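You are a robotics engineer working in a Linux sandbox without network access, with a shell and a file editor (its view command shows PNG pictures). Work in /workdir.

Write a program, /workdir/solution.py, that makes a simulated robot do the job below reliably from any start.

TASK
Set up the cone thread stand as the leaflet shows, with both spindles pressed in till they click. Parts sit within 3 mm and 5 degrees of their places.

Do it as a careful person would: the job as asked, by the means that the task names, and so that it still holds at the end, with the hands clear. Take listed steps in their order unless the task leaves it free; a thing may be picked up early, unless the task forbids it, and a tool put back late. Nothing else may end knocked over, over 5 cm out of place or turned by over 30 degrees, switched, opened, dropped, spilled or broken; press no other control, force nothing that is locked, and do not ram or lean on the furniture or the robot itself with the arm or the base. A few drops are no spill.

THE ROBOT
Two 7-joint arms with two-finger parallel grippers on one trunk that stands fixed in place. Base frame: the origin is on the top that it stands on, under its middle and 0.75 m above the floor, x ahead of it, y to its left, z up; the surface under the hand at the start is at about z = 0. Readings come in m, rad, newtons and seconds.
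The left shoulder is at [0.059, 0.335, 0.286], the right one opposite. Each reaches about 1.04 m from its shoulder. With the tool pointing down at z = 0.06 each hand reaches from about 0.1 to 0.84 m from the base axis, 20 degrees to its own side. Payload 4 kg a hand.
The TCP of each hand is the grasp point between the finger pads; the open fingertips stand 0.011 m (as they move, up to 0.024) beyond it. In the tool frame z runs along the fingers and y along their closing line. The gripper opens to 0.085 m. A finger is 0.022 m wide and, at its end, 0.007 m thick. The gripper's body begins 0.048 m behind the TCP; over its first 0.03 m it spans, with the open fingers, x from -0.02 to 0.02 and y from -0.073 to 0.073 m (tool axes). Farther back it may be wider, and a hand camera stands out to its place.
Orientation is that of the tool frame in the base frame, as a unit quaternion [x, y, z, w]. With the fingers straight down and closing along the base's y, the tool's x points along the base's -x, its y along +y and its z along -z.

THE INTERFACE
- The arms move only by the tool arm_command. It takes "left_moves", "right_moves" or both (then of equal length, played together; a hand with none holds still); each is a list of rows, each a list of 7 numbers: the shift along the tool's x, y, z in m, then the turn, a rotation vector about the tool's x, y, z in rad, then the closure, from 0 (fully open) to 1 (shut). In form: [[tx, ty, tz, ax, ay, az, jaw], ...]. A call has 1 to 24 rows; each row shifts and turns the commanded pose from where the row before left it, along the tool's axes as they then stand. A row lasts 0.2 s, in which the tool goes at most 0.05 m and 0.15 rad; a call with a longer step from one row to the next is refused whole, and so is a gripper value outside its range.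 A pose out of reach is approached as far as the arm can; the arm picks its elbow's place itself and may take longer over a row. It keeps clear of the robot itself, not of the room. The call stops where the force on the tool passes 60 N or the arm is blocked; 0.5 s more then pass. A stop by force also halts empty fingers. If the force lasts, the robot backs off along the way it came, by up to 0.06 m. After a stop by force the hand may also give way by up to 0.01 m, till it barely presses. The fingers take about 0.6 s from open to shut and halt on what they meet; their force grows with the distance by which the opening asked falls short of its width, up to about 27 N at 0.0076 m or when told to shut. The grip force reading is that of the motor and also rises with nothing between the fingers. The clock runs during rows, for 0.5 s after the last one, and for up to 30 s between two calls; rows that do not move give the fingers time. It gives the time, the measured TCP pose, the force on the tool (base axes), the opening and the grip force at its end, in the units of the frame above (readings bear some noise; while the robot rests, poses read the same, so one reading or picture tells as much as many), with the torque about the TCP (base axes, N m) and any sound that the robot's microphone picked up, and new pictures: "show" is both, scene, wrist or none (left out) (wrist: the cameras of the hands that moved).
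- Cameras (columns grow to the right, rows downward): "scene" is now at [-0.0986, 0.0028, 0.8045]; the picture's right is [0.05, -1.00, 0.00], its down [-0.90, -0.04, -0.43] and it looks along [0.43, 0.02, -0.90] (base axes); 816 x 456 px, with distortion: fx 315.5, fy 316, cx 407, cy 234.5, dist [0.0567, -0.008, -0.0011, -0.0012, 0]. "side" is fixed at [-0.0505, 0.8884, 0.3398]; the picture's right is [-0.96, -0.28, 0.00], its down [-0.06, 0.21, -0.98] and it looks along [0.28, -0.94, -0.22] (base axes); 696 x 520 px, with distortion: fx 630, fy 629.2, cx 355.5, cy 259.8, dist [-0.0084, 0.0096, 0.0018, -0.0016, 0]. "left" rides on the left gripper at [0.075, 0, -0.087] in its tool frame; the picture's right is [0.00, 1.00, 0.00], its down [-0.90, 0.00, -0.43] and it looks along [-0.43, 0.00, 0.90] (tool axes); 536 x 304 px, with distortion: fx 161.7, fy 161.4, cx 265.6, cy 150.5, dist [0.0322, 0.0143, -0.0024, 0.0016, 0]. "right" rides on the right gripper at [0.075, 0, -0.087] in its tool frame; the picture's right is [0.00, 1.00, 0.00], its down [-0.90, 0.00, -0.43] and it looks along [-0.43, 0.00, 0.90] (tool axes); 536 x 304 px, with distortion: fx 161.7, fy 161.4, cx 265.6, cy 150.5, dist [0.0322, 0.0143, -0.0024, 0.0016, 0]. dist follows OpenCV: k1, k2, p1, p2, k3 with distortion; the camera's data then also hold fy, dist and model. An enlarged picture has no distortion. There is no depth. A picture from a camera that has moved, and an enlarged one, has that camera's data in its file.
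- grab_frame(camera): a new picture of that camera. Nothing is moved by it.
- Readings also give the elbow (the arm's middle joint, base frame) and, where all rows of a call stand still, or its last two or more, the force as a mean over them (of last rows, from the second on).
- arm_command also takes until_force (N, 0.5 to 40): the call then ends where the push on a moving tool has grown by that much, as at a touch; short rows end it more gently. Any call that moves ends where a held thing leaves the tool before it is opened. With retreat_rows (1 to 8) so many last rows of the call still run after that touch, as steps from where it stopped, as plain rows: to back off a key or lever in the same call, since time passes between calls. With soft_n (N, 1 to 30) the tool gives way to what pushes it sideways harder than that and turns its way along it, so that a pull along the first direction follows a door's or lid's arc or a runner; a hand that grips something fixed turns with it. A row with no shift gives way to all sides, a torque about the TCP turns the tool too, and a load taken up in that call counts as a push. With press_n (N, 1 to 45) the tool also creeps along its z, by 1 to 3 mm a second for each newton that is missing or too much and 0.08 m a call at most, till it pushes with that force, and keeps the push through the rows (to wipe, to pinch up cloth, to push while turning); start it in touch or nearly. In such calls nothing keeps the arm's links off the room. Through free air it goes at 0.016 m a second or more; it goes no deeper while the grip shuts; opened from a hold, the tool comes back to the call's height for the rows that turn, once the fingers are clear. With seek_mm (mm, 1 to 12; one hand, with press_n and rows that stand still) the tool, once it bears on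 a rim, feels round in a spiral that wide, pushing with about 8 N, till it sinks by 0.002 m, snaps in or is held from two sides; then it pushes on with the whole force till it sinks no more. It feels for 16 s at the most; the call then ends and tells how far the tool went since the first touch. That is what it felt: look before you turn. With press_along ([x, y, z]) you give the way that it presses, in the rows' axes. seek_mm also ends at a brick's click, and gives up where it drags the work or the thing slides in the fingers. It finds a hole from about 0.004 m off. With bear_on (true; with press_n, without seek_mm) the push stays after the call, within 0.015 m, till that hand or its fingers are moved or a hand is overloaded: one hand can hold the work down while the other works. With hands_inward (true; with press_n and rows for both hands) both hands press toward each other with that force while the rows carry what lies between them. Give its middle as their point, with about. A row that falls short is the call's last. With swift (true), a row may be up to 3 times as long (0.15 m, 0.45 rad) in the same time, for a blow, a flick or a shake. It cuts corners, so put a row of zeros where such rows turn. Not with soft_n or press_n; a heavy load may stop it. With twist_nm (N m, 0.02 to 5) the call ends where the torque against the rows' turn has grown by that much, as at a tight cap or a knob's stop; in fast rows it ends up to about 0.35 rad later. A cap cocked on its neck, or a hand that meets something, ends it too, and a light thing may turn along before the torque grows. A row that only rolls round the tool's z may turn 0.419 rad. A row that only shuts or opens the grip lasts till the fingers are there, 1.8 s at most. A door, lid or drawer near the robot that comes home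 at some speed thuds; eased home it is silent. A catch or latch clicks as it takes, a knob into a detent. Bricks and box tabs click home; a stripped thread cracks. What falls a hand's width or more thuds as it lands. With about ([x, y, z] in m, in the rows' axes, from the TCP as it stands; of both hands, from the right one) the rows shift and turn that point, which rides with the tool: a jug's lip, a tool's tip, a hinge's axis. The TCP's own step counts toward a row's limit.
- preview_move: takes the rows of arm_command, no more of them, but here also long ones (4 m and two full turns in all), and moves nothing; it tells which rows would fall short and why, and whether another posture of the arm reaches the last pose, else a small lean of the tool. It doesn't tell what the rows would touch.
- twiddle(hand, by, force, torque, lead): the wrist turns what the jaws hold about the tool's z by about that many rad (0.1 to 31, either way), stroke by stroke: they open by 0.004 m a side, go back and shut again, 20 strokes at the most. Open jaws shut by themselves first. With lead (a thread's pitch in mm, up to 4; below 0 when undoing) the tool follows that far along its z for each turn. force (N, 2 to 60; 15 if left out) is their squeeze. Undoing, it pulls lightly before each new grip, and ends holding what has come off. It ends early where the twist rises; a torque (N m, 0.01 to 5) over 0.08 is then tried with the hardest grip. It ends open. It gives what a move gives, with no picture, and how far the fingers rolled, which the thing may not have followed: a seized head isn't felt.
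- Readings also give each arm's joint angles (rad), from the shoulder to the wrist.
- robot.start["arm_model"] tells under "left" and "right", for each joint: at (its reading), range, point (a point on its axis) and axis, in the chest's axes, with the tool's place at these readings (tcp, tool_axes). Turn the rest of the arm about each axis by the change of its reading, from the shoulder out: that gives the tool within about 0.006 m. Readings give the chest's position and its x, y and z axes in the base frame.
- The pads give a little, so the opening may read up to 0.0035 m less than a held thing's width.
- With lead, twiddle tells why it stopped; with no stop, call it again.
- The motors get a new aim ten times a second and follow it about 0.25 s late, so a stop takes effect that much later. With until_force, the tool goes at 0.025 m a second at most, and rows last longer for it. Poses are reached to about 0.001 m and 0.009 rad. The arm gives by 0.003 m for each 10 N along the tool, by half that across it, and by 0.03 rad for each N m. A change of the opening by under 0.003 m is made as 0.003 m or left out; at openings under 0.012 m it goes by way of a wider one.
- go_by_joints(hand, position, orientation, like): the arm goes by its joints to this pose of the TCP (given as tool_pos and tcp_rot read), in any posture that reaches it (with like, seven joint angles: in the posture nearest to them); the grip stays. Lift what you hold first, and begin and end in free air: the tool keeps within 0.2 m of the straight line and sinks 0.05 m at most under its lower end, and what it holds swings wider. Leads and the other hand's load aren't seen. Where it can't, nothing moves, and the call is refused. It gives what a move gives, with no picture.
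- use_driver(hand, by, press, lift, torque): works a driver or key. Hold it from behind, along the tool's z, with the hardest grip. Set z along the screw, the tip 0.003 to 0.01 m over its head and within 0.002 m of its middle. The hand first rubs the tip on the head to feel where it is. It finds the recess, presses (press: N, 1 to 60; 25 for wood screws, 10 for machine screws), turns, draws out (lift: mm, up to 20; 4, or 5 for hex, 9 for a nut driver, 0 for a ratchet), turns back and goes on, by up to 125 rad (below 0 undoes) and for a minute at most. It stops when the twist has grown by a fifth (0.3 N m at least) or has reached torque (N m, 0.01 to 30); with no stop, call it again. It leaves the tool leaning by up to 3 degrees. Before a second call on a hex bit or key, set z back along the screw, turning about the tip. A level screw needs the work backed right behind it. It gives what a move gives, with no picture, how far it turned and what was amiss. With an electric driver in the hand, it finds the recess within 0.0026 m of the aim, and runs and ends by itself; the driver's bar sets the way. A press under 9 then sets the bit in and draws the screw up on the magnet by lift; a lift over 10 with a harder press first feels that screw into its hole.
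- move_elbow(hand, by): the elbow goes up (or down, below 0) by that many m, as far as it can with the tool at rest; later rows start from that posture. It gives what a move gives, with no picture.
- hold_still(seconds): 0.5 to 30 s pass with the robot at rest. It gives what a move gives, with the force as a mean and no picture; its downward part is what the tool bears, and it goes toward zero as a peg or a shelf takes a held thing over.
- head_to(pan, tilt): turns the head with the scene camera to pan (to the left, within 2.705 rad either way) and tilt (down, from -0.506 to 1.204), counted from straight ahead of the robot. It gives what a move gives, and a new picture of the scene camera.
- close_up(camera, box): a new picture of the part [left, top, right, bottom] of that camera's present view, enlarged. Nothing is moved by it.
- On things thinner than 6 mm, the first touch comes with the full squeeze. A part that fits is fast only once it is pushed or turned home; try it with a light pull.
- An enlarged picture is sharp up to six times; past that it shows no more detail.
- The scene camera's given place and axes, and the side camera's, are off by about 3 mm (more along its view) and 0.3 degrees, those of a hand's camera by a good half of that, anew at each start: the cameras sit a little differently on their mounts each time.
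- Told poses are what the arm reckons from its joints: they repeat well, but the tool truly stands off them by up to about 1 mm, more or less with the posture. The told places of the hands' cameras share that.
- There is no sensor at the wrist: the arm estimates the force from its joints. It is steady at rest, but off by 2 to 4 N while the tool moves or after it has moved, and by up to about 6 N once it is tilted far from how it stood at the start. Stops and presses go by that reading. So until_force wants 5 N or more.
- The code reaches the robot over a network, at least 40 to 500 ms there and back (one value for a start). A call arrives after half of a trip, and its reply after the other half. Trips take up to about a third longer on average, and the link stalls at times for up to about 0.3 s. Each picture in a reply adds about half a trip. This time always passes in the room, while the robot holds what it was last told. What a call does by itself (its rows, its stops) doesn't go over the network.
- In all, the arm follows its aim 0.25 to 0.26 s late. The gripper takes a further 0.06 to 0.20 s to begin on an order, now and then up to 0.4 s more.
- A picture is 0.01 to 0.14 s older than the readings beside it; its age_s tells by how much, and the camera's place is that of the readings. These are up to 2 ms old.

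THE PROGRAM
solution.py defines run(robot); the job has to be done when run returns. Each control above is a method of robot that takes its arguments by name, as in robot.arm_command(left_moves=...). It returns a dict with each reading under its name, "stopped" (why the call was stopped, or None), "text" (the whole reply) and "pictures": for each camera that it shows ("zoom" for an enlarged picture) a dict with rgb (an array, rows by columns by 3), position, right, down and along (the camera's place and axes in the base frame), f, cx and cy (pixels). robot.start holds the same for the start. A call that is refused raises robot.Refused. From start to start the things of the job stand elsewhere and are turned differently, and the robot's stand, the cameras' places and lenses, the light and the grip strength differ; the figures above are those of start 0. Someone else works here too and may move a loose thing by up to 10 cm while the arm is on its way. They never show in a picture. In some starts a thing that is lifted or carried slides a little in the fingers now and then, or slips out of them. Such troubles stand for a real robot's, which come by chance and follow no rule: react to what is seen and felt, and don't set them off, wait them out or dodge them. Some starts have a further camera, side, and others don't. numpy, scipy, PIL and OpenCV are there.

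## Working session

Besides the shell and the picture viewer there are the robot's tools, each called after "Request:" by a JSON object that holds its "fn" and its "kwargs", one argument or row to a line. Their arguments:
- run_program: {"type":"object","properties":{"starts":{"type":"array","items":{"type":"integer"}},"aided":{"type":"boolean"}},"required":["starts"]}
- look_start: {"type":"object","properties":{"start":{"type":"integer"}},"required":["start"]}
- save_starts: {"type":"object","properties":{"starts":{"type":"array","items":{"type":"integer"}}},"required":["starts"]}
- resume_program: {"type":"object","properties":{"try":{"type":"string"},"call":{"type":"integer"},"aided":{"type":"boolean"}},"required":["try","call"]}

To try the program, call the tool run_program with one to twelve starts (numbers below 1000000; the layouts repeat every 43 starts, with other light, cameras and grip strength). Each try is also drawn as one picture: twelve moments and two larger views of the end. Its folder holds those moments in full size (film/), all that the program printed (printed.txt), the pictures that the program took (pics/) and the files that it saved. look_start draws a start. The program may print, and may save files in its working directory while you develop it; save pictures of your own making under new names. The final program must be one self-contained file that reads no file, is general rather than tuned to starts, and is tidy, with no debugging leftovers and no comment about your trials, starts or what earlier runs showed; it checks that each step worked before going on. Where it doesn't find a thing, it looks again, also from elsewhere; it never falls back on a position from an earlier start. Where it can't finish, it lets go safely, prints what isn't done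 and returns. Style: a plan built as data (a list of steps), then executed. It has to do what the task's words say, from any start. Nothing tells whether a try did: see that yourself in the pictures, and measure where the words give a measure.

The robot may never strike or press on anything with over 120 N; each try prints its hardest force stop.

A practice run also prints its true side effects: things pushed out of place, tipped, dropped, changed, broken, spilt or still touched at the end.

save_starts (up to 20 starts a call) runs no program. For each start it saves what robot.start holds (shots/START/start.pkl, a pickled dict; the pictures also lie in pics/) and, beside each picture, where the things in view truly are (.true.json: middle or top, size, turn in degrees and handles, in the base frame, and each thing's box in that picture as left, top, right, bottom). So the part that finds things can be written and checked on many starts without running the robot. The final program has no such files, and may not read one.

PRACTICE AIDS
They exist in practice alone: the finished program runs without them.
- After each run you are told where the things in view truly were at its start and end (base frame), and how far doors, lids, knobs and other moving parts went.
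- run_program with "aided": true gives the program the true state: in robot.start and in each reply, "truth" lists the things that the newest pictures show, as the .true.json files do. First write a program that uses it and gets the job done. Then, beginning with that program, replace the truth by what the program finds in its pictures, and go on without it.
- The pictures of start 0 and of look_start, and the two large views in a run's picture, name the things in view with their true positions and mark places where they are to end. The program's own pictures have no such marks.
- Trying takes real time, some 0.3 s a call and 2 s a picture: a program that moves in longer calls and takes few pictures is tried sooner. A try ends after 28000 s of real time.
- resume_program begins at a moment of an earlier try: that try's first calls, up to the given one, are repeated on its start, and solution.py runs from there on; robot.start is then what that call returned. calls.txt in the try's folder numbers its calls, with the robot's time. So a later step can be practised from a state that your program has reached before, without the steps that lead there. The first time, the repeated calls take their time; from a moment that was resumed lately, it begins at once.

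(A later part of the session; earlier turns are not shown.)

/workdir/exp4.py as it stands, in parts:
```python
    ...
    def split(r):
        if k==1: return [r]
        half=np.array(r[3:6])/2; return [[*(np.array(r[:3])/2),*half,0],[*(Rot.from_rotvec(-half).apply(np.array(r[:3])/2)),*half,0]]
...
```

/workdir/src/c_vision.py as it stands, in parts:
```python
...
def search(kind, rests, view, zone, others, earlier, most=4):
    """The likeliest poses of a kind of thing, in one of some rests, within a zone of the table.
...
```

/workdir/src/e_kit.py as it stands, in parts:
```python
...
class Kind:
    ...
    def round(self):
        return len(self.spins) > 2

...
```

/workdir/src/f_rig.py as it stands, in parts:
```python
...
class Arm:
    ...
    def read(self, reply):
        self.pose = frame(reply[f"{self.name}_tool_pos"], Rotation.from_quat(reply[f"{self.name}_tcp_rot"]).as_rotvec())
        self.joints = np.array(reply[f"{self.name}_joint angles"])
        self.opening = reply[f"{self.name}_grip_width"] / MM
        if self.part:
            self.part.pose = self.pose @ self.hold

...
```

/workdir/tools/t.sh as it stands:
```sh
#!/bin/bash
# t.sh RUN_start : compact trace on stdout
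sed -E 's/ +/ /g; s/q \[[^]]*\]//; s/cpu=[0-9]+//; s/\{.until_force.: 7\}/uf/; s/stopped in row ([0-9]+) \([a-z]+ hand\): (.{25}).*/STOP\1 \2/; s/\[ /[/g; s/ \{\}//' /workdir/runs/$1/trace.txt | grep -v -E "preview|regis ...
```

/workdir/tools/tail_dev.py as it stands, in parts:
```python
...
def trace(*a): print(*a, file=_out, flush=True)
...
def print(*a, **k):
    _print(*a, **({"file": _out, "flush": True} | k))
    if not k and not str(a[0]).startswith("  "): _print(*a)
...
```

```bash
cd /workdir && cat src/h_planner.py; sed -n 1,75p src/a_geometry.py
```

```text
# ---------------------------------------------------------------- planning moves

STATIONS = ((0.35, 0.37), (0.30, 0.58), (0.36, 0.14), (0.42, 0.30))     # x, and y to a hand's own side
STANDOFF = frame(-0.08 * UP)                                            # from a grasp, along the tool
LIFT = 0.032                                                            # that frees a part from a rack
SHOVES = (0.03, 0.07, 0.11)                                             # how far a part may be pushed
RUN_UP = 0.02                                                           # from how far behind it
SIDEWAYS = 1.05                                                         # how far to each side the room is free
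LEVERS = np.array([0.5, 0.6, 0.35, 0.5, 0.25, 0.3, 0.12])               # how far each joint moves the hand, per rad


def placed(balls, poses):
    """Balls (x, y, z, radius), carried to each of many poses."""
    centres = balls[:, :3] @ poses[:, :3, :3].transpose(0, 2, 1) + poses[:, None, :3, 3]
    return np.concatenate([centres, np.broadcast_to(balls[:, 3:], (*centres.shape[:2], 1))], 2)


def strung(starts, ends, radius, count):
    """A row of balls from each start to its end."""
    centres = np.linspace(starts, ends, count, axis=1)
    return np.concatenate([centres, np.full((*centres.shape[:2], 1), radius)], 2)


def gaps(balls, things, far=0.03):
    """For each row of balls, its gap to each thing; gaps wider than `far` aren't told apart."""
    table = np.full((len(balls), len(things)), far)
    lows, highs = balls[..., :3] - balls[..., 3:] - far, balls[..., :3] + balls[..., 3:] + far
    lowest, highest = lows.min(1), highs.max(1)
    for index, thing in enumerate(things):
        corners = np.concatenate(hulls_of([thing]))
        low, high = corners.min(0), corners.max(0)
        rows = np.flatnonzero(((lowest < high) & (highest > low)).all(1))
        row, ball = np.nonzero(((lows[rows] < high) & (highs[rows] > low)).all(2))
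        if len(row):
            near = balls[rows[row], ball]
            np.minimum.at(table[:, index], rows[row], thing.distance(near[:, :3]) - near[:, 3])
    return table


def gap_to_table(balls):
    return (balls[..., 2] - balls[..., 3]).min(-1)


def hand_at(tools, opening):
    """The balls that stand in for a hand, at each of many poses."""
    return placed(np.vstack([fingers(round(opening)).balls, WRIST.balls]), tools)


def hand_fits(tools, opening, things):
    """At which of many poses a hand is clear of the table and of some things."""
    hand = hand_at(tools, opening)
    return np.column_stack([gap_to_table(hand), gaps(hand, things, far=MM)]).min(1) > 0.5 * MM


def gaps_to_line(balls, starts, ends):
    """For each row of balls, its gap to a straight line."""
    span = (ends - starts)[:, None]
    offsets = balls[..., :3] - starts[:, None]
    share = np.clip((offsets * span).sum(2) / (span * span).sum(2), 0, 1)
    return (np.linalg.norm(offsets - share[..., None] * span, axis=2) - balls[..., 3]).min(1)


@dataclass
class Grasp:
    """A way for one arm to take a part, and the pose that the part is then taken to be in."""
    arm: Arm
    grip: Grip
    tilt: float
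    start: np.ndarray
    cost: float

    @property
    def pose(self):
        return self.grip.pose(self.tilt)

    def aim(self, pose):
        """Where the tool goes for the part at a pose."""
        return shifted(pose, self.grip.poise) @ self.pose

    def hold(self, seen):
        """The part's pose in the tool's axes once the fingers have centred it, from where it was seen in them."""
        off = seen @ self.pose
        return frame(off[:3, 3] * [1, 0, 1], turn_between(frame(), off) * [0, 1, 0]) @ inverse(self.pose)


class Planner:
    """Chooses grasps and paths that the arms can reach and that keep clear of everything."""

    def __init__(self, rig, bench):
        self.rig, self.bench = rig, bench
        self.rng = np.random.default_rng(0)
        self.dead_ends = []     # grasps with which a part, once lifted, could not be brought where it should go

    def station(self, arm, index=0):
        """A pose in which a hand waits, clear of the work, and looks down on the table."""
        x, out = STATIONS[index]
        if index == 0 and self.bench.base.known:
            out = max(out, arm.side * self.bench.base.pose[1, 3] + 0.31)
        return frame((x, arm.side * out, 0.37)) @ DOWN

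    @staticmethod
    def posture(arm, tool, flip=False):
        """The joint angles with which an arm reaches a pose, elbow up, and whether it does."""
        (joints,), (reached,) = arm.chain.solve(tool[None], arm.chain.postures(tool[None], flip))
        return joints, reached

    def room(self, arm, tools, joints, opening, things, other_joints=None):
        """For each pose, the gaps of hand and arm to table and room, to the robot's own body and to each thing."""
        points = arm.chain.forward(joints)[0]
        hand = hand_at(tools, opening)
        links = np.concatenate([strung(points[:, 1], points[:, 3], 0.056, 8)[:, 2:],
                                strung(points[:, 3], points[:, 5], 0.05, 7)], 1)
        whole = np.concatenate([hand, links], 1)
        body = np.column_stack([gaps(hand, [arm.column]), gaps_to_line(hand, points[:, 1], points[:, 3]) - 0.056,
                                gaps(whole, self.rig.head + self.rig.other(arm).body(other_joints))])
        bounds = np.minimum(gap_to_table(whole), SIDEWAYS - (np.abs(whole[..., 1]) + whole[..., 3]).max(1))
        return np.column_stack([bounds, body.min(1) - 3 * MM, gaps(whole, things)])

    def rate(self, arm, tools, opening, things, rise, part=None):
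        """What each tool pose costs in awkwardness and tightness; infinite where the hand can't get to it,
        back off from it or rise from it. The `part` is in the way too, but for the rise."""
        costs = np.full(len(tools), np.inf)
        waiting, _ = self.posture(self.rig.other(arm), self.station(self.rig.other(arm)))
        every = things + [part] * bool(part)
        stages = [(tools @ blend(frame(), STANDOFF, share), every) for share in (0, 1, 0.5)]
        stages += [(shifted(tools, height * UP), things) for height in np.arange(rise, 0.01, -0.04)]
        for flip in (False, True):
            rows = np.flatnonzero(tools[:, 2, 2] < 0.15)
            seeds, cost = arm.chain.postures(tools, flip), np.zeros(len(tools))
            for stage, (poses, obstacles) in enumerate(stages):
                if len(rows):
                    joints, reached = arm.chain.solve(poses[rows], seeds[rows])
                    keep = reached & (arm.chain.margin(joints) > 0.05)
                    rows, joints = rows[keep], joints[keep]
                if len(rows):
                    room = self.room(arm, poses[rows], joints, opening, obstacles, waiting)
                    cost[rows] = np.maximum(cost[rows], 2 * (np.clip(1 - room[:, 1:] / 0.025, 0, 1) ** 2).sum(1)
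                                            + 5 * np.maximum(0.4 - arm.chain.margin(joints), 0))
                    seeds[rows] = seeds[rows] if stage else joints
                    rows = rows[room.min(1) > 0.5 * MM]
            cost += (2 * flip + 1 + tools[:, 2, 2] + 5 * np.maximum(0.5 - np.abs(seeds[:, 5]), 0)
                     + 0.12 * np.abs(seeds - arm.joints).max(1) + 0.3 * np.abs(seeds[:, 4])
                     + 7 * np.maximum(-arm.side * tools[:, 1, 3] - 0.08, 0))
            costs[rows] = np.minimum(costs[rows], cost[rows])
        return costs

    def rate_placing(self, arm, goals, rise, grips, width, things):
        """As rate, for tool poses in a part's axes (rows) and goals at which it is let go (columns).
        Those that the hand hides from the head cost more."""
        tools = (goals @ grips[:, None]).reshape(-1, 4, 4)
        spots, eye = np.tile(goals[:, :3, 3], (len(grips), 1)), self.rig.scene.pose[None, :3, 3]
        hidden = np.clip(1 - gaps_to_line(hand_at(tools, width), spots, eye) / 0.02, 0, 1)
        costs = self.rate(arm, tools, width + RELEASE, things, rise) + hidden
        return costs.reshape(len(grips), -1)

    def picks(self, starts, kind, things, part=None):
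        """For each arm and grip: tool poses in a part's axes, and what each (row) costs at each start (column)."""
        for arm, grip in itertools.product(self.rig.arms, kind.grips):
            poses = np.array([grip.pose(tilt) for tilt in grip.tilts])
            tools = (shifted(starts, grip.poise) @ poses[:, None]).reshape(-1, 4, 4)
            skew, lying = np.abs(tools[:, 2, 1]), np.tile(np.abs(starts[:, 2, 2]) < 0.8, len(poses))
            fits = np.flatnonzero(lying & (skew < 0.12) if grip.pinch else skew < 0.8)
            fits = fits[hand_fits(tools[fits], grip.width, things)]
            costs = np.full(len(tools), np.inf)
            costs[fits] = self.rate(arm, tools[fits], grip.opening, things, LIFT, part) + 4 * skew[fits] + grip.cost
            yield arm, grip, poses, costs.reshape(len(poses), -1)

    def grasps(self, part, goals, rise=LIFT, ignored=None, starts=None):
        """The ways to take a part, where it is or from other starts, that let it be set down at one of the goals;
        the best first."""
        others, there = self.bench.known(part, ignored), part if starts is None else None
        starts = part.guises() if there else starts
        found = []
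        for arm, grip, poses, costs in self.picks(starts, part.kind, others, there):
            costs[[grip.tilts.index(end.tilt) for end in self.dead_ends if (end.arm, end.grip) == (arm, grip)]] = np.inf
            rows = np.isfinite(costs).any(1)
            if rows.any() and len(goals):
                costs[rows] += self.rate_placing(arm, goals, rise, poses[rows], grip.width, others).min(1)[:, None]
                found += [Grasp(arm, grip, grip.tilts[row], starts[column], costs[row, column])
                          for row, column in np.argwhere(np.isfinite(costs))]
        return sorted(found, key=lambda grasp: grasp.cost)

    def placings(self, arm, goals, rise):
        """The goals at which an arm can set down what it holds, the best first."""
        if not len(goals):
            return []
        costs = self.rate_placing(arm, goals, rise, inverse(arm.hold)[None], arm.gripped, self.bench.known(arm.part))[0]
        return [goals[index] for index in np.argsort(costs) if np.isfinite(costs[index])]

    def loose(self, part):
        """The other parts that lie about on the table, the nearest first."""
        others = [other for other in self.bench.known(part)
                  if other.kind.grips and other.seat is None and not other.racked]
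        return sorted(others, key=lambda other: apart(other.pose, part.pose)[0])

    def on_seat(self, part, goal):
        """A loose part that takes up the room that a part needs at its goal, if there is one."""
        balls = placed(part.shape.balls, np.array([shifted(goal, height * UP) for height in (0, 0.03, 0.06)]))
        return next((other for other in self.loose(part) if gaps(balls, [other]).min() < 5 * MM), None)

    def spare_places(self, part, stance, goal=None):
        """Poses in which a part could be put down in a stance, on free table between the kit's outer ends;
        if there are any, those from which it is easy to take on to its goal."""
        things = self.bench.known()
        (near, right), (far, left) = self.bench.zone(0.14, 0.45, 0.06)
        spots = np.mgrid[near:far:0.02, max(right - 0.2, -0.55):left:0.02, 0:1].reshape(3, -1).T
        room = gaps(np.column_stack([spots, np.zeros(len(spots))])[:, None], things, far=0.1).min(1)
        reach = np.min([np.abs(np.linalg.norm((spots - arm.chain.shoulder)[:, :2], axis=1) - 0.38)
                        for arm in self.rig.arms], 0)
        chosen = []
        for spot in spots[np.argsort(0.3 * reach + 0.1 * np.abs(spots[:, 1]) - room)]:
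            if len(chosen) < 7 and all(np.linalg.norm(spot - other) > 0.08 for other in chosen):
                chosen.append(spot)
        places = np.array([frame(spot + 2 * MM * UP, heading * UP) @ stance @ spun(spin)
                           for spot in chosen for heading in circle(12) for spin in (0, np.pi)])
        places = places[gaps(placed(part.shape.balls, places), self.bench.known(part)).min(1) > 0.015]
        if goal is None or not len(places):
            return places
        onward = self.grasps(part, part.kind.turned(goal), part.kind.rise(goal), starts=places)
        easy = np.array([grasp.start for grasp in onward if grasp.cost < onward[0].cost + 2] or places)
        return places[(np.abs(places[:, None] - easy)[..., 2:] < MM).all((2, 3)).any(1)]

    def pushers(self, radius):
        """Poses of the shut hand from which, going along x, it runs into a ball that rests on the origin."""
        def drawn():
            tip = frame((-radius - RUN_UP, self.rng.uniform(-0.012, 0.012), 0), self.rng.normal(0, [0.45, 0.45, 0]))
            roll = self.rng.choice(circle(4)) + self.rng.normal(0, 0.2)
            return tip @ DOWN @ spun(roll) @ frame(-MM * fingertip(0) * UP)

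        tools = np.array([drawn() for _ in range(600)])
        tools[:, 2, 3] += 0.4 * radius - gap_to_table(placed(fingers(0).balls, tools))
        ends = np.array([[[-0.1, 0, radius]], [[0, 0, radius]]])
        return tools[gaps_to_line(placed(fingers(0).balls, tools), *ends) < 0.3 * radius]

    def shoves(self, part):
        """Ways to push a part into the open, the best first: an arm, the tool's pose behind the part, and its push."""
        others = self.bench.known(part)
        things = [*others, *self.rig.head, *(arm.column for arm in self.rig.arms)]
        balls = placed(part.shape.balls, part.pose[None])[0]
        decks = [0] + [MM * other.kind.deck for other in others if gaps(balls[None], [other]).min() < 5 * MM]
        floor = min(decks, key=lambda deck: abs(deck - gap_to_table(balls)))
        feet = balls[gap_to_table(balls[:, None]) < gap_to_table(balls) + 6 * MM]
        pushers, found = self.pushers(feet[:, 3].max()), []
        for heading, length in itertools.product(circle(16) + np.arctan2(part.pose[1, 2], part.pose[0, 2]), SHOVES):
            way = spun(heading)[:3, 0]
            slide = np.array([shifted(part.pose, run * way) for run in np.linspace(0, length, 8)])
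            room, end = gaps(placed(part.shape.balls, slide), things), part.middle(slide[-1])[:3, 3]
            if (room < np.minimum(room[0], 3 * MM) - 2 * MM).any() or end[0] < 0.11 or abs(end[1]) > 0.54:
                continue
            x, y, _, _ = feet[np.argmin(feet[:, :3] @ way - feet[:, 3])]
            tools, push = frame((x, y, floor), heading * UP) @ pushers, (length + RUN_UP) * way
            for run in np.arange(0, length + RUN_UP, 0.01):
                tools = tools[hand_fits(shifted(tools, run * way), 0, things)]
            for arm in self.rig.arms:
                costs = np.maximum(self.rate(arm, tools[:60], 0, others, 0, part),
                                   self.rate(arm, shifted(tools[:60], push), 0, others, 0))
                if np.isfinite(costs).any():
                    picks = self.picks(shifted(part.guises(), length * way), part.kind, others)
                    onward = min(20, *(pick[-1].min() for pick in picks))
                    found.append((costs.min() + onward, arm, tools[costs.argmin()], push))
        return [shove[1:] for shove in sorted(found, key=lambda shove: shove[0])]

    @staticmethod
    def track(arm, start, poses):
        """The joint angles that an arm takes along a path from a posture, or None if it can't follow it."""
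        joints, limit = [start], np.clip(arm.chain.margin(start) - 0.005, -0.02, 0.02)
        for pose in poses:
            (angles,), (reached,) = arm.chain.solve(pose[None], joints[-1][None], 8)
            if not reached or arm.chain.margin(angles) < limit or np.abs(angles - joints[-1]).max() > 0.6:
                return None
            joints.append(angles)
        return np.array(joints[1:])

    def clearance(self, arm, joints):
        """As room, for rows of joint angles, and counting what the hand holds; gives the tool's poses too."""
        tools, things = arm.chain.forward(joints)[2], self.bench.known(arm.part)
        room = self.room(arm, tools, joints, arm.opening, things)
        if arm.part:
            load = placed(arm.part.shape.balls, tools @ arm.hold)
            body = gaps(load, [arm.column, *self.rig.head, *self.rig.other(arm).body()]).min(1)
            room = np.minimum(room, np.column_stack([gap_to_table(load), body, gaps(load, things)]))
        return tools, room

    @staticmethod
    def vias(arm, joints, span):
        """A posture, and others within a span above and round it through which the arm may leave or reach it."""
        count = int(650 * span ** 2)
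        rng, spread = np.random.default_rng(0), np.linspace(0, 1, count)[:, None]
        seeds = joints + spread * rng.normal(size=(count, 7)) * [0, 0, 0, 0, 0.25, 0.3, 0.3]
        tools, tool = arm.chain.forward(seeds)[2], arm.chain.forward(joints)[2][0]
        backward = rng.random((count, 1))
        ways = (1 - backward) * UP - backward * tool[:3, 2] + spread * rng.normal(size=(count, 3)) * [0.9, 0.9, 0]
        tools[:, :3, 3] = tool[:3, 3] + rng.uniform(0.03, span, (count, 1)) * unit(ways)
        return np.vstack([joints, np.clip(arm.chain.solve(tools, seeds)[0], arm.chain.low + 0.1, arm.chain.high - 0.1)])

    def ways(self, arm, end, lowest, span):
        """Clear ways by the joints to a posture, of three straight legs, the best first; as tool poses and their gaps.

        The gap that a pose should keep grows with its distance from both ends; a way costs more the less it keeps,
        and the farther it takes a load from the open table."""
        ends, end_room = self.clearance(arm, np.array([arm.joints, end]))
        to_table, to_body, to_thing = (0.7, lowest, 5), (0.05, 0.015, 20), (0.15, 0.025, 30)
        slope, ample, price = np.transpose([to_table, to_body] + [to_thing] * (end_room.shape[1] - 2))
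        least = np.minimum(end_room - MM, 0)

        def tightness(starts, stops, count):
            tools, room = self.clearance(arm, np.linspace(starts, stops, count).reshape(-1, 7))
            away = np.linalg.norm((tools[:, None] - ends)[..., :3, :] * [0.05, 0.05, 0.05, 1], axis=(2, 3))
            wanted = np.minimum((least + slope * away[..., None]).min(1), ample)
            costs = np.where(room < np.minimum(wanted, 0.25 * wanted), np.inf, price * np.maximum(wanted - room, 0))
            spots = tools[:, :2, 3]
            astray = np.linalg.norm(spots - np.clip(spots, *self.bench.zone(0.1, 0.45, 0.2)), axis=1) if arm.part else 0
            return (costs.max(1) + 5 * astray).reshape(count, -1).max(0)

        outs, ins = self.vias(arm, arm.joints, span), self.vias(arm, end, span)
        leaving, arriving = (tightness(vias[0], vias, 10) + np.linalg.norm((vias - vias[0]) * LEVERS, axis=1)
                             for vias in (outs, ins))
        costs = leaving[:, None] + np.linalg.norm((outs[:, None] - ins) * LEVERS, axis=2) + arriving
        checked = np.zeros(costs.shape, bool)
        while checked.sum() < 60 and np.isfinite(costs.min()):
            a, b = np.unravel_index(costs.argmin(), costs.shape)
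            if checked[a, b]:
                joints = np.vstack([joint_line(*pair) for pair in itertools.pairwise([outs[0], outs[a], ins[b], end])])
                tools, room = self.clearance(arm, joints)
                yield tools, room[:, 1:].min(1)
            extra = 1 if checked[a, b] else tightness(outs[a], ins[b], len(joint_line(outs[a], ins[b])))[0]
            for alike in (costs[a], costs[:, b]):
                alike += 0.25 * min(extra, 0.4)
            costs[a, b], checked[a, b] = np.inf if checked[a, b] else costs[a, b] + extra, True

    def route(self, arm, target, onward=()):
        """A clear path to a target from which the poses `onward` can be reached, or None."""
        lowest = 0.1 if self.bench.leaflet.known else 0.29
        ends = [joints for joints, reached in (self.posture(arm, target, flip) for flip in (False, True))
                if reached and self.passable(arm, joints, [target], onward)]
        ends.sort(key=lambda joints: np.abs(joints - arm.joints).sum())
        for span, end in itertools.product((0.28, 0.5), ends):
            for tools, room in itertools.islice(self.ways(arm, end, lowest, span), 6):
                path = thinned([arm.pose, *tools[1:-1], target], np.clip(room[1:], 0.012, 0.03 if arm.part else 0.04))
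                if self.passable(arm, arm.joints, path, onward) and self.rig.reaches(arm, [*path, *onward]):
                    return path
        return None

    def way_out(self, arm, posture):
        """A clear path up into free air, from where the joints can swing straight to a posture."""
        for tool in sorted(arm.chain.forward(self.vias(arm, arm.joints, 0.5))[2], key=lambda tool: -tool[2, 3]):
            path = line(arm.pose, tool, 0.02)
            if self.passable(arm, arm.joints, path, ()):
                swing = joint_line(self.track(arm, arm.joints, path)[-1], posture)
                if self.clearance(arm, swing)[1].min() > 0.025:
                    return path
        raise Trouble(f"no way for the {arm.name} hand to its station")

    def passable(self, arm, start, path, onward):
        """Whether the arm can follow a path from a posture without touching anything, and go on from there;
        only then may what it holds meet other things."""
        joints = self.track(arm, start, [*path, *onward])
        if joints is None:
            return False
        room = self.clearance(arm, np.vstack([start, joints[:len(path)]]))[1]
        bare = self.room(arm, np.array([*path, *onward]), joints, arm.opening, self.bench.known(arm.part))
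        return (room > np.minimum(room[0] - MM, 0)).all() and bare[len(path) - 1:].min() > 0


def joint_line(start, stop):
    """Postures from one straight to another, closely spaced."""
    return np.linspace(start, stop, 2 + int(np.abs(stop - start) @ LEVERS / 0.03))


def thinned(poses, strides):
    """A path through poses, after the first, in steps of about the stride that is given for each stretch."""
    sizes = [max(distance / stride, angle / min(4 * stride, 0.14))
             for (distance, angle), stride in zip(map(apart, poses, poses[1:]), strides)]
    run = np.concatenate([[0], np.cumsum(sizes) + 1e-9 * np.arange(1, len(poses))])
    marks = np.interp(np.linspace(0, run[-1], int(np.ceil(run[-1])) + 1)[1:], run, np.arange(len(poses)))
    return [blend(poses[int(mark - 1e-9)], poses[int(mark - 1e-9) + 1], mark - int(mark - 1e-9)) for mark in marks]
"""Sets up the cone thread stand as its leaflet shows: spindles, holders, cones, mast.

Things are found by fitting the outlines of their shapes to enlarged pictures. For each step of PLAN, a grasp and
a path are chosen that keep clear of all of them; the part is measured against the base, felt into its seat and
checked there. A step that goes wrong is tried anew from what is then seen.

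Poses are 4 x 4 matrices in the base frame, in m; shapes and finger openings are given in mm.
"""
import functools
import itertools
import re
from dataclasses import dataclass

import cv2
import numpy as np
from scipy.ndimage import gaussian_filter1d, maximum_filter1d
from scipy.spatial.transform import Rotation

HANDS = ("left", "right")
UP = np.array([0.0, 0.0, 1.0])
MM = 0.001
DEG = np.pi / 180
WIDE_OPEN = 85


# ---------------------------------------------------------------- geometry

def unit(v):
    v = np.asarray(v, float)
    return v / np.maximum(np.linalg.norm(v, axis=-1, keepdims=True), 1e-12)


def frame(position=(0, 0, 0), turn=(0, 0, 0)):
    """A pose (4 x 4) from a position and a rotation vector."""
    pose = np.eye(4)
    pose[:3, :3] = Rotation.from_rotvec(turn).as_matrix()
    pose[:3, 3] = position
    return pose


def spun(yaw):
    return frame(turn=yaw * UP)


def inverse(pose):
    back = np.eye(4)
    back[:3, :3] = pose[:3, :3].T
    back[:3, 3] = -pose[:3, 3] @ pose[:3, :3]
    return back


def carry(pose, points):
    """Points given in a pose's own axes, in the axes that the pose is given in."""
    return np.asarray(points) @ pose[:3, :3].T + pose[:3, 3]


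def shifted(pose, by):
    return frame(by) @ pose


def at_height(pose, height):
    return shifted(pose, (height - pose[2, 3]) * UP)


def turn_between(a, b):
    """The rotation vector, in a's axes, that turns pose a into pose b."""
    return Rotation.from_matrix(a[:3, :3].T @ b[:3, :3]).as_rotvec()


def apart(a, b):
    """Distance and angle between two poses."""
    return np.linalg.norm(a[:3, 3] - b[:3, 3]), np.linalg.norm(turn_between(a, b))


def blend(a, b, share):
```

```bash
cd /workdir && cat > /tmp/dz.py <<'E'
import glob,re,numpy as np,collections
D=collections.defaultdict(list)
for f in sorted(glob.glob('runs/0[12]*/trace.txt')):
    if int(f[5:8])<18: continue
    L=open(f).read().split('\n')
    name=None;last=None;dz=[];n=0
    for i,l in enumerate(L):
        m=re.match(r'\s*align (\S+( cone)?) ',l)
        if m:
            name=m.group(1);n+=1
            k=re.search(r'moved \[\s*(\S+)\s+(\S+)\s+(\S+)\s*\]',L[i-1])
            if k: dz.append(float(k.group(3).rstrip(']')))
        m=re.match(r'\s*down (\w+) \[.*\] (\S+) (\w+)',l)
        if m: last=(m.group(1),float(m.group(2)))
        if re.match(r'\s*seated',l) and name:
            D[name.split()[-1]].append((f[5:-10],last,n,round(sum(dz),1)));name=None;dz=[];n=0
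for k,v in D.items():
    z=np.array([x[1][1] for x in v]);print(k,len(v),'end z median',np.median(z),'pct',np.percentile(z,[0,5,25,75,95,100]))
    for x in v:
        if abs(x[1][1]-np.median(z))>2.5 or x[2]>3 or (x[1][0]=='False' and k!='spindle'): print('   ',x)
E
python3 /tmp/dz.py
```

```text
spindle 82 end z median -0.25 pct [-2.    -0.995 -0.6   -0.1    0.395  3.1  ]
    ('018_start26', ('True', 3.1), 4, -0.0)
    ('019_start52', ('True', 0.1), 5, -2.0)
    ('020_start71', ('False', -0.2), 6, -8.2)
    ('028_start54', ('False', -1.9), 4, -17.0)
holder 76 end z median 0.35 pct [-0.2 -0.1  0.2  0.5  1.   5.3]
    ('020_start62', ('True', 5.3), 2, -3.3)
cone 76 end z median 0.5 pct [-1.1   -0.6    0.1    0.925  1.925 46.8  ]
    ('019_start49', ('True', 32.8), 2, -33.1)
    ('023_start66', ('True', 0.1), 4, -0.6)
    ('025_start54', ('True', 46.8), 4, -22.7)
mast 37 end z median 0.1 pct [-2.2  -1.08 -0.4   0.5   2.6  10.8 ]
    ('018_start3', ('True', 6.6), 2, 5.0)
    ('018_start4', ('True', 10.8), 2, 3.5)
    ('019_start53', ('True', -0.3), 4, 0.4)
    ('019_start58', ('True', -2.2), 4, -1.2)
    ('020_start68', ('True', 0.7), 12, -17.3)
    ('025_start82', ('True', 0.0), 8, -21.1)
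```

```bash
cd /workdir && for r in 020_start68 025_start82 ; do echo == $r; tools/t.sh $r | awk '/grasp .* mast/{f=1} f' | grep -v "^#.*uf \[.*w [0-9.]* *$" | cut -c1-150; done; echo; tools/t.sh 019_start49 | grep -B14 -A8 " 32.8 " | cut -c1-150;
```

```text
== 020_start68
 grasp right mast tilt 15 cost 0.7
#307 t=360  right 1 [0.3673, -0.2444, 0.2245] F [1.1, -0.8, 2.3] w 0.0099  
#308 t=362  right 3 [0.3665, -0.2444, 0.2562] F [0.3, 0.7, 0.1] w 0.0099  
#310 t=366  right 18 [0.2856, -0.0116, 0.2841] F [-0.2, -0.9, 1.4] w 0.0099  
 fit242 follow BASE ['r133', 's134'] q0.86/0.86 [0.87 0.85] [0.86 0.82] at [281. -12.5 -0.5] moved [-1.5 0.3 0. ] lean 0.1
#313 t=368  right 5 uf [0.2842, -0.0119, 0.2774] F [0.7, -0.8, 2.1] w 0.0099  STOP4 the force on the tool cha
#314 t=369  right 1 [0.285, -0.0121, 0.2879] F [0.2, 0.3, -0.4] w 0.0099  
 fit246 gauge MAST ['r135', 's136', 'l137'] q0.53/0.53 [0.38 0.52 0.82] [0.46 0.54 0.27] at [280.4 -11.6 70.1] moved [-2. 1. -1.8] lean 0.3
 fit247 gauge MAST ['r135', 's136', 'l137'] q0.52/0.52 [0.4 0.51 0.77] [0.48 0.56 0.29] at [280.5 -12.1 65.4] moved [-1.9 0.5 -6.5] lean 0.6
 align mast [0.56 -0.9 -33.09] 0.41 [0.38 0.52 0.82] [0.27 0.24 0.48]
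#318 t=371  right 9 uf [0.2843, -0.0121, 0.2769] F [0.3, -0.6, 1.0] w 0.0099  STOP5 the force on the tool cha
#319 t=372  right 1 [0.2854, -0.0122, 0.2817] F [-0.2, -0.4, 0.3] w 0.0099  
 touched while aligning
 fit251 gauge MAST ['r138', 's139', 'l140'] q0.56/0.56 [0.4 0.57 0.81] [0.48 0.54 0.29] at [282.1 -11.7 64. ] moved [1.3 0. 0.1] lean 0.3
 fit252 gauge MAST ['r138', 's139', 'l140'] q0.56/0.56 [0.41 0.57 0.81] [0.48 0.54 0.29] at [282.2 -11.6 64.1] moved [1.4 0. 0.2] lean 0.3
 align mast [-1.1 -0.86 -0.08] 2.56 [0.4 0.57 0.81] [0.27 0.24 0.43]
 fit256 gauge MAST ['r141', 's142', 'l143'] q0.50/0.50 [0.36 0.45 0.82] [0.49 0.56 0.3 ] at [279.6 -13.3 60.8] moved [-1.3 -0.9 -2.9] lean 0.1
 fit257 gauge MAST ['r141', 's142', 'l143'] q0.54/0.54 [0.39 0.54 0.79] [0.47 0.55 0.28] at [280.6 -13.7 66. ] moved [-0.3 -1.3 2.3] lean 0.4
 align mast [1.33 0.83 3.07] 1.22 [0.36 0.45 0.82] [0.27 0.24 0.44]
 fit261 gauge MAST ['r144', 's145', 'l146'] q0.52/0.52 [0.41 0.48 0.78] [0.49 0.57 0.29] at [281. -12.5 61.9] moved [0.9 0.2 -1.5] lean 0.1
 fit262 gauge MAST ['r144', 's145', 'l146'] q0.52/0.52 [0.38 0.49 0.81] [0.46 0.55 0.27] at [280.2 -13.1 68.9] moved [0.2 -0.5 5.5] lean 0.4
 align mast [0. -0.05 2. ] 1.82 [0.41 0.48 0.78] [0.26 0.24 0.46]
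 down False [0.9 0. -35.8] 20.6 False
#344 t=392  right 4 {'until_force': 10} [0.2843, -0.011, 0.2501] F [-0.2, 0.8, 0.7] w 0.0099  STOP3 the force on the tool cha
 down True [2. 1.8 -36. ] 20.4 False
#345 t=393  right 18 uf [0.2846, -0.0111, 0.2501] F [0.0, 1.1, 1.9] w 0.0099  STOP4 the force on the tool cha
 down True [1.9 -0.2 -36. ] 20.4 False
#346 t=394  right 2 [0.2832, -0.0125, 0.2663] F [0.9, 0.6, -0.9] w 0.0099  
 fit266 gauge MAST ['r147', 's148', 'l149'] q0.52/0.52 [0.42 0.45 0.78] [0.55 0.6 0.36] at [280.8 -13.1 42.2] moved [-1. 1.3 -1.9] lean 0.3
 fit267 gauge MAST ['r147', 's148', 'l149'] q0.51/0.51 [0.42 0.44 0.77] [0.54 0.61 0.36] at [280. -13.3 43.2] moved [-1.9 1.1 -0.9] lean 0.4
 align mast [0.15 0.59 -5.16] 1.25 [0.42 0.45 0.78] [0.27 0.24 0.55]
 fit271 gauge MAST ['r150', 's151', 'l152'] q0.57/0.57 [0.42 0.54 0.82] [0.58 0.61 0.39] at [280. -12. 32.4] moved [-1. 0.9 -4.4] lean 0.3
 align mast [0.95 -0.54 4.57] 2.06 [0.42 0.54 0.82] [0.26 0.23 0.5 ]
 fit275 gauge MAST ['r153', 's154', 'l155'] q0.58/0.58 [0.48 0.55 0.79] [0.61 0.63 0.39] at [280.6 -12. 33.1] moved [0.2 0.5 -4.1] lean 0.4
 align mast [0.34 -0.52 3.86] 0.53 [0.48 0.55 0.79] [0.26 0.23 0.47]
 fit279 gauge MAST ['r156', 's157', 'l158'] q0.66/0.66 [0.71 0.54 0.77] [0.64 0.67 0.41] at [279.9 -13. 28.7] moved [-0.7 -0.7 -8.4] lean 0.2
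 align mast [1.01 0.5 8.32] 0.33 [0.71 0.54 0.77] [0.25 0.23 0.41]
#375 t=411  right 8 uf [0.2854, -0.0108, 0.2769] F [0.3, -0.1, 1.1] w 0.0099  STOP4 the force on the tool cha
 down True [0. -0.1 -1.6] 28.4 False
#376 t=412  right 1 [0.2852, -0.0109, 0.2834] F [1.2, -0.1, 1.4] w 0.0099  
 fit283 gauge MAST ['r159', 's160', 'l161'] q0.71/0.71 [0.73 0.66 0.77] [0.6 0.65 0.36] at [281.7 -12.3 41.3] moved [0.8 0.5 -1.1] lean 0.2
 align mast [0.03 -0.24 -4.27] 0.25 [0.73 0.66 0.77] [0.25 0.23 0.37]
 fit287 gauge MAST ['r162', 's163', 'l164'] q0.71/0.71 [0.73 0.66 0.77] [0.6 0.66 0.37] at [281.5 -12.9 36.8] moved [-0.1 -0.1 -0.1] lean 0.3
 align mast [0.23 0.42 0.17] 0.28 [0.73 0.66 0.77] [0.25 0.23 0.37]
#388 t=418  right 8 uf [0.2852, -0.0116, 0.277] F [0.5, 1.0, 1.9] w 0.0099  STOP6 the force on the tool cha
 down True [0.3 -0.3 -2. ] 27.2 False
#389 t=419  right 1 [0.2854, -0.0117, 0.2833] F [1.1, 0.3, -0.2] w 0.0099  
 fit291 gauge MAST ['r165', 's166', 'l167'] q0.71/0.71 [0.73 0.65 0.76] [0.6 0.66 0.36] at [282.5 -13.9 41.4] moved [0.1 -1.1 0.4] lean 0.5
 align mast [-1.52 2.17 -4.39] 0.56 [0.73 0.65 0.76] [0.25 0.23 0.37]
 fit295 gauge MAST ['r168', 's169', 'l170'] q0.71/0.71 [0.73 0.66 0.78] [0.62 0.65 0.38] at [280.5 -11.7 36.6] moved [-0.4 0.1 -0.2] lean 0.1
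 align mast [0.44 -0. 0.4 ] 0.23 [0.73 0.66 0.78] [0.25 0.23 0.37]
 down False [-0.3 -0.1 -10.6] 18.5 False
#400 t=426  right 3 {'until_force': 10} [0.2836, -0.0109, 0.2546] F [0.4, 0.2, 0.5] w 0.0099  
 down False [0. 0.4 -24.1] 5.0 False
#401 t=428  right 8 uf [0.2836, -0.0108, 0.2503] F [0.5, -0.1, 1.7] w 0.0099  STOP7 the force on the tool cha
 down True [0. 0.5 -28.4] 0.7 False
#402 t=429  right 1 [0.2836, -0.0108, 0.2503] F [0.5, 0.0, 1.3] w 0.0304  
#403 t=430  right 4 [0.303, -0.0085, 0.3279] F [1.0, -0.9, 1.1] w 0.0304  
 fit299 gauge MAST ['r171', 's172', 'l173'] q0.73/0.73 [0.75 0.7 0.75] [0.78 0.81 0.48] at [280.4 -12.4 7.1] moved [-0.5 0.1 -0.4] lean 0.2
 seated [-0.51 0.13 -0.42] 0.2 [0.75 0.7 0.75]
done: stand the mast in its socket, eyes over the cones
#408 t=435  right 15 [0.3493, -0.3706, 0.3705] F [-0.3, 0.0, 0.5] w 0.0304  
#409 t=436  right 1 [0.3495, -0.3694, 0.3704] F [-0.3, 0.1, 1.3] w 0.0853  
== 025_start82
 grasp right mast tilt 15 cost 0.8
#350 t=450  right 1 [0.3649, -0.2426, 0.2237] F [-0.8, 0.0, -0.4] w 0.01  
#351 t=451  right 3 [0.3647, -0.2428, 0.2555] F [1.7, -0.6, -3.1] w 0.01  
#353 t=457  right 24 [0.2178, -0.0599, 0.3158] F [0.5, -0.2, -2.0] w 0.01  
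#354 t=459  right 2 [0.2248, -0.0183, 0.284] F [-0.2, 0.6, -2.3] w 0.01  
 fit259 follow BASE ['r146', 's147'] q0.85/0.84 [0.83 0.86] [0.85 0.86] at [222.9 -16. -1. ] moved [0.1 -0. -0. ] lean 0.1
#357 t=461  right 5 uf [0.2249, -0.0169, 0.2713] F [0.7, 0.4, -2.7] w 0.01  STOP5 the force on the tool cha
#358 t=462  right 1 [0.2246, -0.0173, 0.281] F [1.0, -0.5, -4.5] w 0.01  
 fit263 gauge MAST ['r148', 's149', 'l150'] q0.57/0.57 [0.36 0.62 0.93] [0.47 0.56 0.2 ] at [220.9 -14.2 65.1] moved [-1.1 1.4 0.1] lean 1.0
 align mast [2.09 -1.77 -28.12] 1.09 [0.36 0.62 0.93] [0.27 0.25 0.61]
#362 t=465  right 8 uf [0.2248, -0.0169, 0.2713] F [1.9, -0.3, -2.0] w 0.01  STOP5 the force on the tool cha
#363 t=466  right 1 [0.2247, -0.0169, 0.2753] F [0.7, 0.2, -3.5] w 0.01  
 touched while aligning
 fit267 gauge MAST ['r151', 's152', 'l153'] q0.58/0.58 [0.39 0.61 0.9 ] [0.49 0.57 0.23] at [218.6 -15.4 55. ] moved [-2.5 0. -4.4] lean 0.9
 align mast [4.37 -0.65 4.38] 0.86 [0.39 0.61 0.9 ] [0.27 0.25 0.52]
 fit271 gauge MAST ['r154', 's155', 'l156'] q0.57/0.57 [0.4 0.59 0.9 ] [0.49 0.57 0.21] at [222.9 -16.5 59.2] moved [-0.1 -0.4 0.1] lean 0.3
 align mast [0.06 0.54 0.17] 0.46 [0.4 0.59 0.9 ] [0.27 0.25 0.5 ]
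 down False [-0.9 0. -32.8] 19.7 False
#378 t=482  right 3 {'until_force': 10} [0.2239, -0.0159, 0.244] F [0.8, 0.4, -1.9] w 0.01  STOP3 the force on the tool cha
 down True [-0.8 0. -35.7] 16.8 False
#379 t=483  right 16 uf [0.2242, -0.0158, 0.244] F [1.1, 0.5, -1.5] w 0.01  STOP4 the force on the tool cha
 down True [-0.4 0.5 -35.7] 16.8 False
#380 t=484  right 2 [0.224, -0.0163, 0.2582] F [1.2, -0.2, -2.7] w 0.01  
 fit275 gauge MAST ['r157', 's158', 'l159'] q0.59/0.59 [0.42 0.59 0.89] [0.54 0.57 0.28] at [222.4 -15.4 36.2] moved [0.3 0.6 -1.8] lean 0.4
 align mast [0.54 -0.59 0.83] 0.97 [0.42 0.59 0.89] [0.27 0.25 0.51]
 down False [0.3 0.3 -11.1] 18.9 False
#390 t=494  right 3 {'until_force': 10} [0.2278, -0.0171, 0.2438] F [-0.5, -0.9, -1.6] w 0.01  STOP3 the force on the tool cha
 down True [1.2 0.8 -15.2] 14.8 False
#391 t=496  right 14 uf [0.228, -0.0171, 0.2438] F [-0.5, -1.3, -1.4] w 0.01  STOP4 the force on the tool cha
 down True [0.8 0.5 -15.2] 14.8 False
#392 t=497  right 2 [0.2271, -0.0177, 0.2604] F [-0.8, -0.4, -2.5] w 0.01  
 fit279 gauge MAST ['r160', 's161', 'l162'] q0.58/0.58 [0.37 0.63 0.88] [0.55 0.58 0.28] at [222.1 -15.3 35.1] moved [-2.1 1.2 -3.3] lean 0.5
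 align mast [1.68 -0.71 1.92] 0.77 [0.37 0.63 0.88] [0.27 0.25 0.55]
 fit283 gauge MAST ['r163', 's164', 'l165'] q0.60/0.60 [0.39 0.67 0.88] [0.58 0.58 0.29] at [222.8 -15.3 32. ] moved [-1.4 1. -5.2] lean 0.5
 align mast [0.97 -0.69 5.04] 0.86 [0.39 0.67 0.88] [0.28 0.25 0.51]
 fit287 gauge MAST ['r166', 's167', 'l168'] q0.75/0.75 [0.7 0.73 0.87] [0.61 0.6 0.29] at [222.8 -16.4 30.1] moved [-2. 0.6 -6.2] lean 0.9
 align mast [0.98 0.36 6.93] 1.36 [0.7 0.73 0.87] [0.26 0.25 0.41]
 fit291 gauge MAST ['r169', 's170', 'l171'] q0.76/0.76 [0.67 0.78 0.91] [0.6 0.6 0.27] at [224.7 -17.4 36.9] moved [0.4 -1.1 -0.4] lean 0.3
 align mast [-0.96 1.42 0.09] 0.22 [0.67 0.78 0.91] [0.26 0.24 0.4 ]
 down False [-0.9 -1.1 -11.4] 18.7 False
#426 t=524  right 3 {'until_force': 10} [0.2271, -0.0163, 0.2485] F [1.7, -0.1, -1.6] w 0.01  
 down False [-0.6 -1.3 -25.8] 4.3 False
#427 t=527  right 7 uf [0.2271, -0.0159, 0.2442] F [1.2, -0.7, -0.3] w 0.01  STOP7 the force on the tool cha
 down True [-0.6 -0.8 -30.1] 0.0 False
#428 t=528  right 1 [0.2272, -0.0159, 0.2441] F [1.3, -0.7, -0.3] w 0.0304  
#429 t=529  right 4 [0.2431, -0.0225, 0.3226] F [-0.3, 0.2, -4.3] w 0.0304  
 fit295 gauge MAST ['r172', 's173', 'l174'] q0.70/0.70 [0.66 0.68 0.79] [0.77 0.89 0.36] at [222.6 -16.2 6.4] moved [-0.4 -0.2 -0.5] lean 0.2
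 seated [0.29 0.34 -0.53] 0.2 [0.66 0.68 0.79]
done: stand the mast in its socket, eyes over the cones
#434 t=535  right 15 [0.3492, -0.37, 0.3689] F [0.6, 0.9, -2.6] w 0.0304  
#435 t=536  right 1 [0.3495, -0.3699, 0.3697] F [0.7, 1.1, -2.8] w 0.0852  

#346 t=481  left 24 [0.2265, -0.2487, 0.179] F [2.7, -1.7, -2.6] w 0.0387  
#347 t=485  left 19 [0.1754, -0.1205, 0.1889] F [1.2, -0.4, 0.2] w 0.0387  
 fit274 follow BASE ['l149', 's150'] q0.84/0.84 [0.84 0.85] [0.63 0.49] at [233.4 -133.9 0. ] moved [1.7 -0.6 0.6] lean 0.2
#350 t=488  left 5 uf [0.1772, -0.121, 0.1689] F [1.9, -1.6, 1.7] w 0.0387  
 fit278 gauge BLUE_CONE ['l151', 's152', 'r153'] q0.20/0.18 [0.19 0.18 0.22] [0.31 0.55 0.48] at [172.7 -120.7 101.9] moved [-4. -0.3 -4.4] lean 1.5
 fit279 gauge BLUE_CONE ['l151', 's152', 'r153'] q0.32/0.32 [0.34 0.28 0.34] [0.71 0.66 0.74] at [180.7 -123.5 83.7] moved [4. -3.1 -22.5] lean 3.7
 align blue cone [0.25 0.21 -11.28] 0.16 [0.34 0.28 0.34] [0.27 0.24 0.37]
#354 t=491  left 3 uf [0.178, -0.1204, 0.1575] F [1.3, 0.1, 1.5] w 0.0387  
 fit283 gauge BLUE_CONE ['l154', 's155', 'r156'] q0.23/0.21 [0.24 0.22 0.25] [0.4 0.53 0.5 ] at [173.7 -120.7 89.4] moved [-3.3 -1. -5.4] lean 1.3
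 fit284 gauge BLUE_CONE ['l154', 's155', 'r156'] q0.40/0.39 [0.32 0.6 0.2 ] [0.43 0.64 0.5 ] at [169. -115.2 84.3] moved [-7.9 4.6 -10.6] lean 2.6
 align blue cone [-0.02 -0.4 0.11] 0.4 [0.32 0.6 0.2 ] [0.29 0.25 0.36]
#358 t=494  left 8 uf [0.1782, -0.1209, 0.1468] F [0.5, -1.1, 2.5] w 0.0387  
 down False [0.2 -0.5 -10.7] 59.8 False
#359 t=497  left 11 {'until_force': 10} [0.1786, -0.1208, 0.1198] F [3.5, 1.5, 1.8] w 0.0387  STOP8 the force on the tool cha
 down True [0.6 -0.4 -37.7] 32.8 False
#360 t=498  left 24 uf [0.1787, -0.1209, 0.1198] F [3.8, 0.8, 2.0] w 0.0387  STOP4 the force on the tool cha
 down True [0.8 -0.5 -37.7] 32.8 False
#361 t=499  left 1 [0.1787, -0.1209, 0.1197] F [3.8, 0.5, 1.5] w 0.066  
#362 t=501  left 5 [0.1979, -0.1314, 0.197] F [1.9, 1.1, 0.3] w 0.066  
 fit288 gauge BLUE_CONE ['l157', 's158', 'r159'] q0.68/0.67 [0.73 0.68 0.64] [1. 1. 0.98] at [177.7 -120.4 24.7] moved [0.8 -0.3 0.3] lean 0.4
 seated [-0.8 0.06 0.33] 0.4 [0.73 0.68 0.64]
done: set the blue cone on the right holder
#367 t=509  left 23 [0.3486, 0.3706, 0.3686] F [2.6, 0.9, 1.0] w 0.066  
#368 t=510  left 1 [0.349, 0.3702, 0.3685] F [2.8, 0.4, 0.8] w 0.0847  
#369 t=512  right 1 [0.3517, -0.4445, 0.3683] F [1.0, 3.6, -3.8] w 0.0396  
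```

```bash
cd /workdir && cp -r src /tmp/src_ctx8_0 && cat tools/sub.py && grep -n "SPINDLE, MAST" src/*.py && sed -n 75,110p src/a_geometry.py
```

```text
def sub(p,*pairs):
    p='/workdir/'+p;s=open(p).read()
    for a,b in pairs:
        assert s.count(a)==1,(p,a,s.count(a))
        s=s.replace(a,b)
    open(p,'w').write(s)
def between(p,a,b,new):
    p='/workdir/'+p;s=open(p).read();i=s.index(a);j=s.index(b,i) if b else len(s);open(p,'w').write(s[:i]+new+s[j:])
src/g_bench.py:23:        return self.kind in (SPINDLE, MAST) and lean_of(self.pose) < 0.2
src/g_bench.py:44:        tilt = (0.4 if self.kind in (SPINDLE, MAST) and lean_of(pose) < 0.2 else 1.5) * slack
src/g_bench.py:194:            if found and (best > SURE + 0.08 or part.kind in (SPINDLE, MAST) and lean_of(found[0].pose) < 0.2):
def blend(a, b, share):
    pose = a @ frame(turn=share * turn_between(a, b))
    pose[:3, 3] += share * (b[:3, 3] - a[:3, 3])
    return pose


def lean_of(pose):
    return float(np.arccos(np.clip(pose[2, 2], -1, 1)))


def yaw_of(pose):
    return float(np.arctan2(pose[1, 0], pose[0, 0]))


def circle(count):
    return np.arange(count) * 2 * np.pi / count


def line(start, end, stride):
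    """Poses after start up to end, at most a stride (m) and four times that (rad) apart."""
    distance, angle = apart(start, end)
    count = max(1, int(np.ceil(max(distance / stride, angle / min(4 * stride, 0.14)))))
    return [blend(start, end, (index + 1) / count) for index in range(count)]
```

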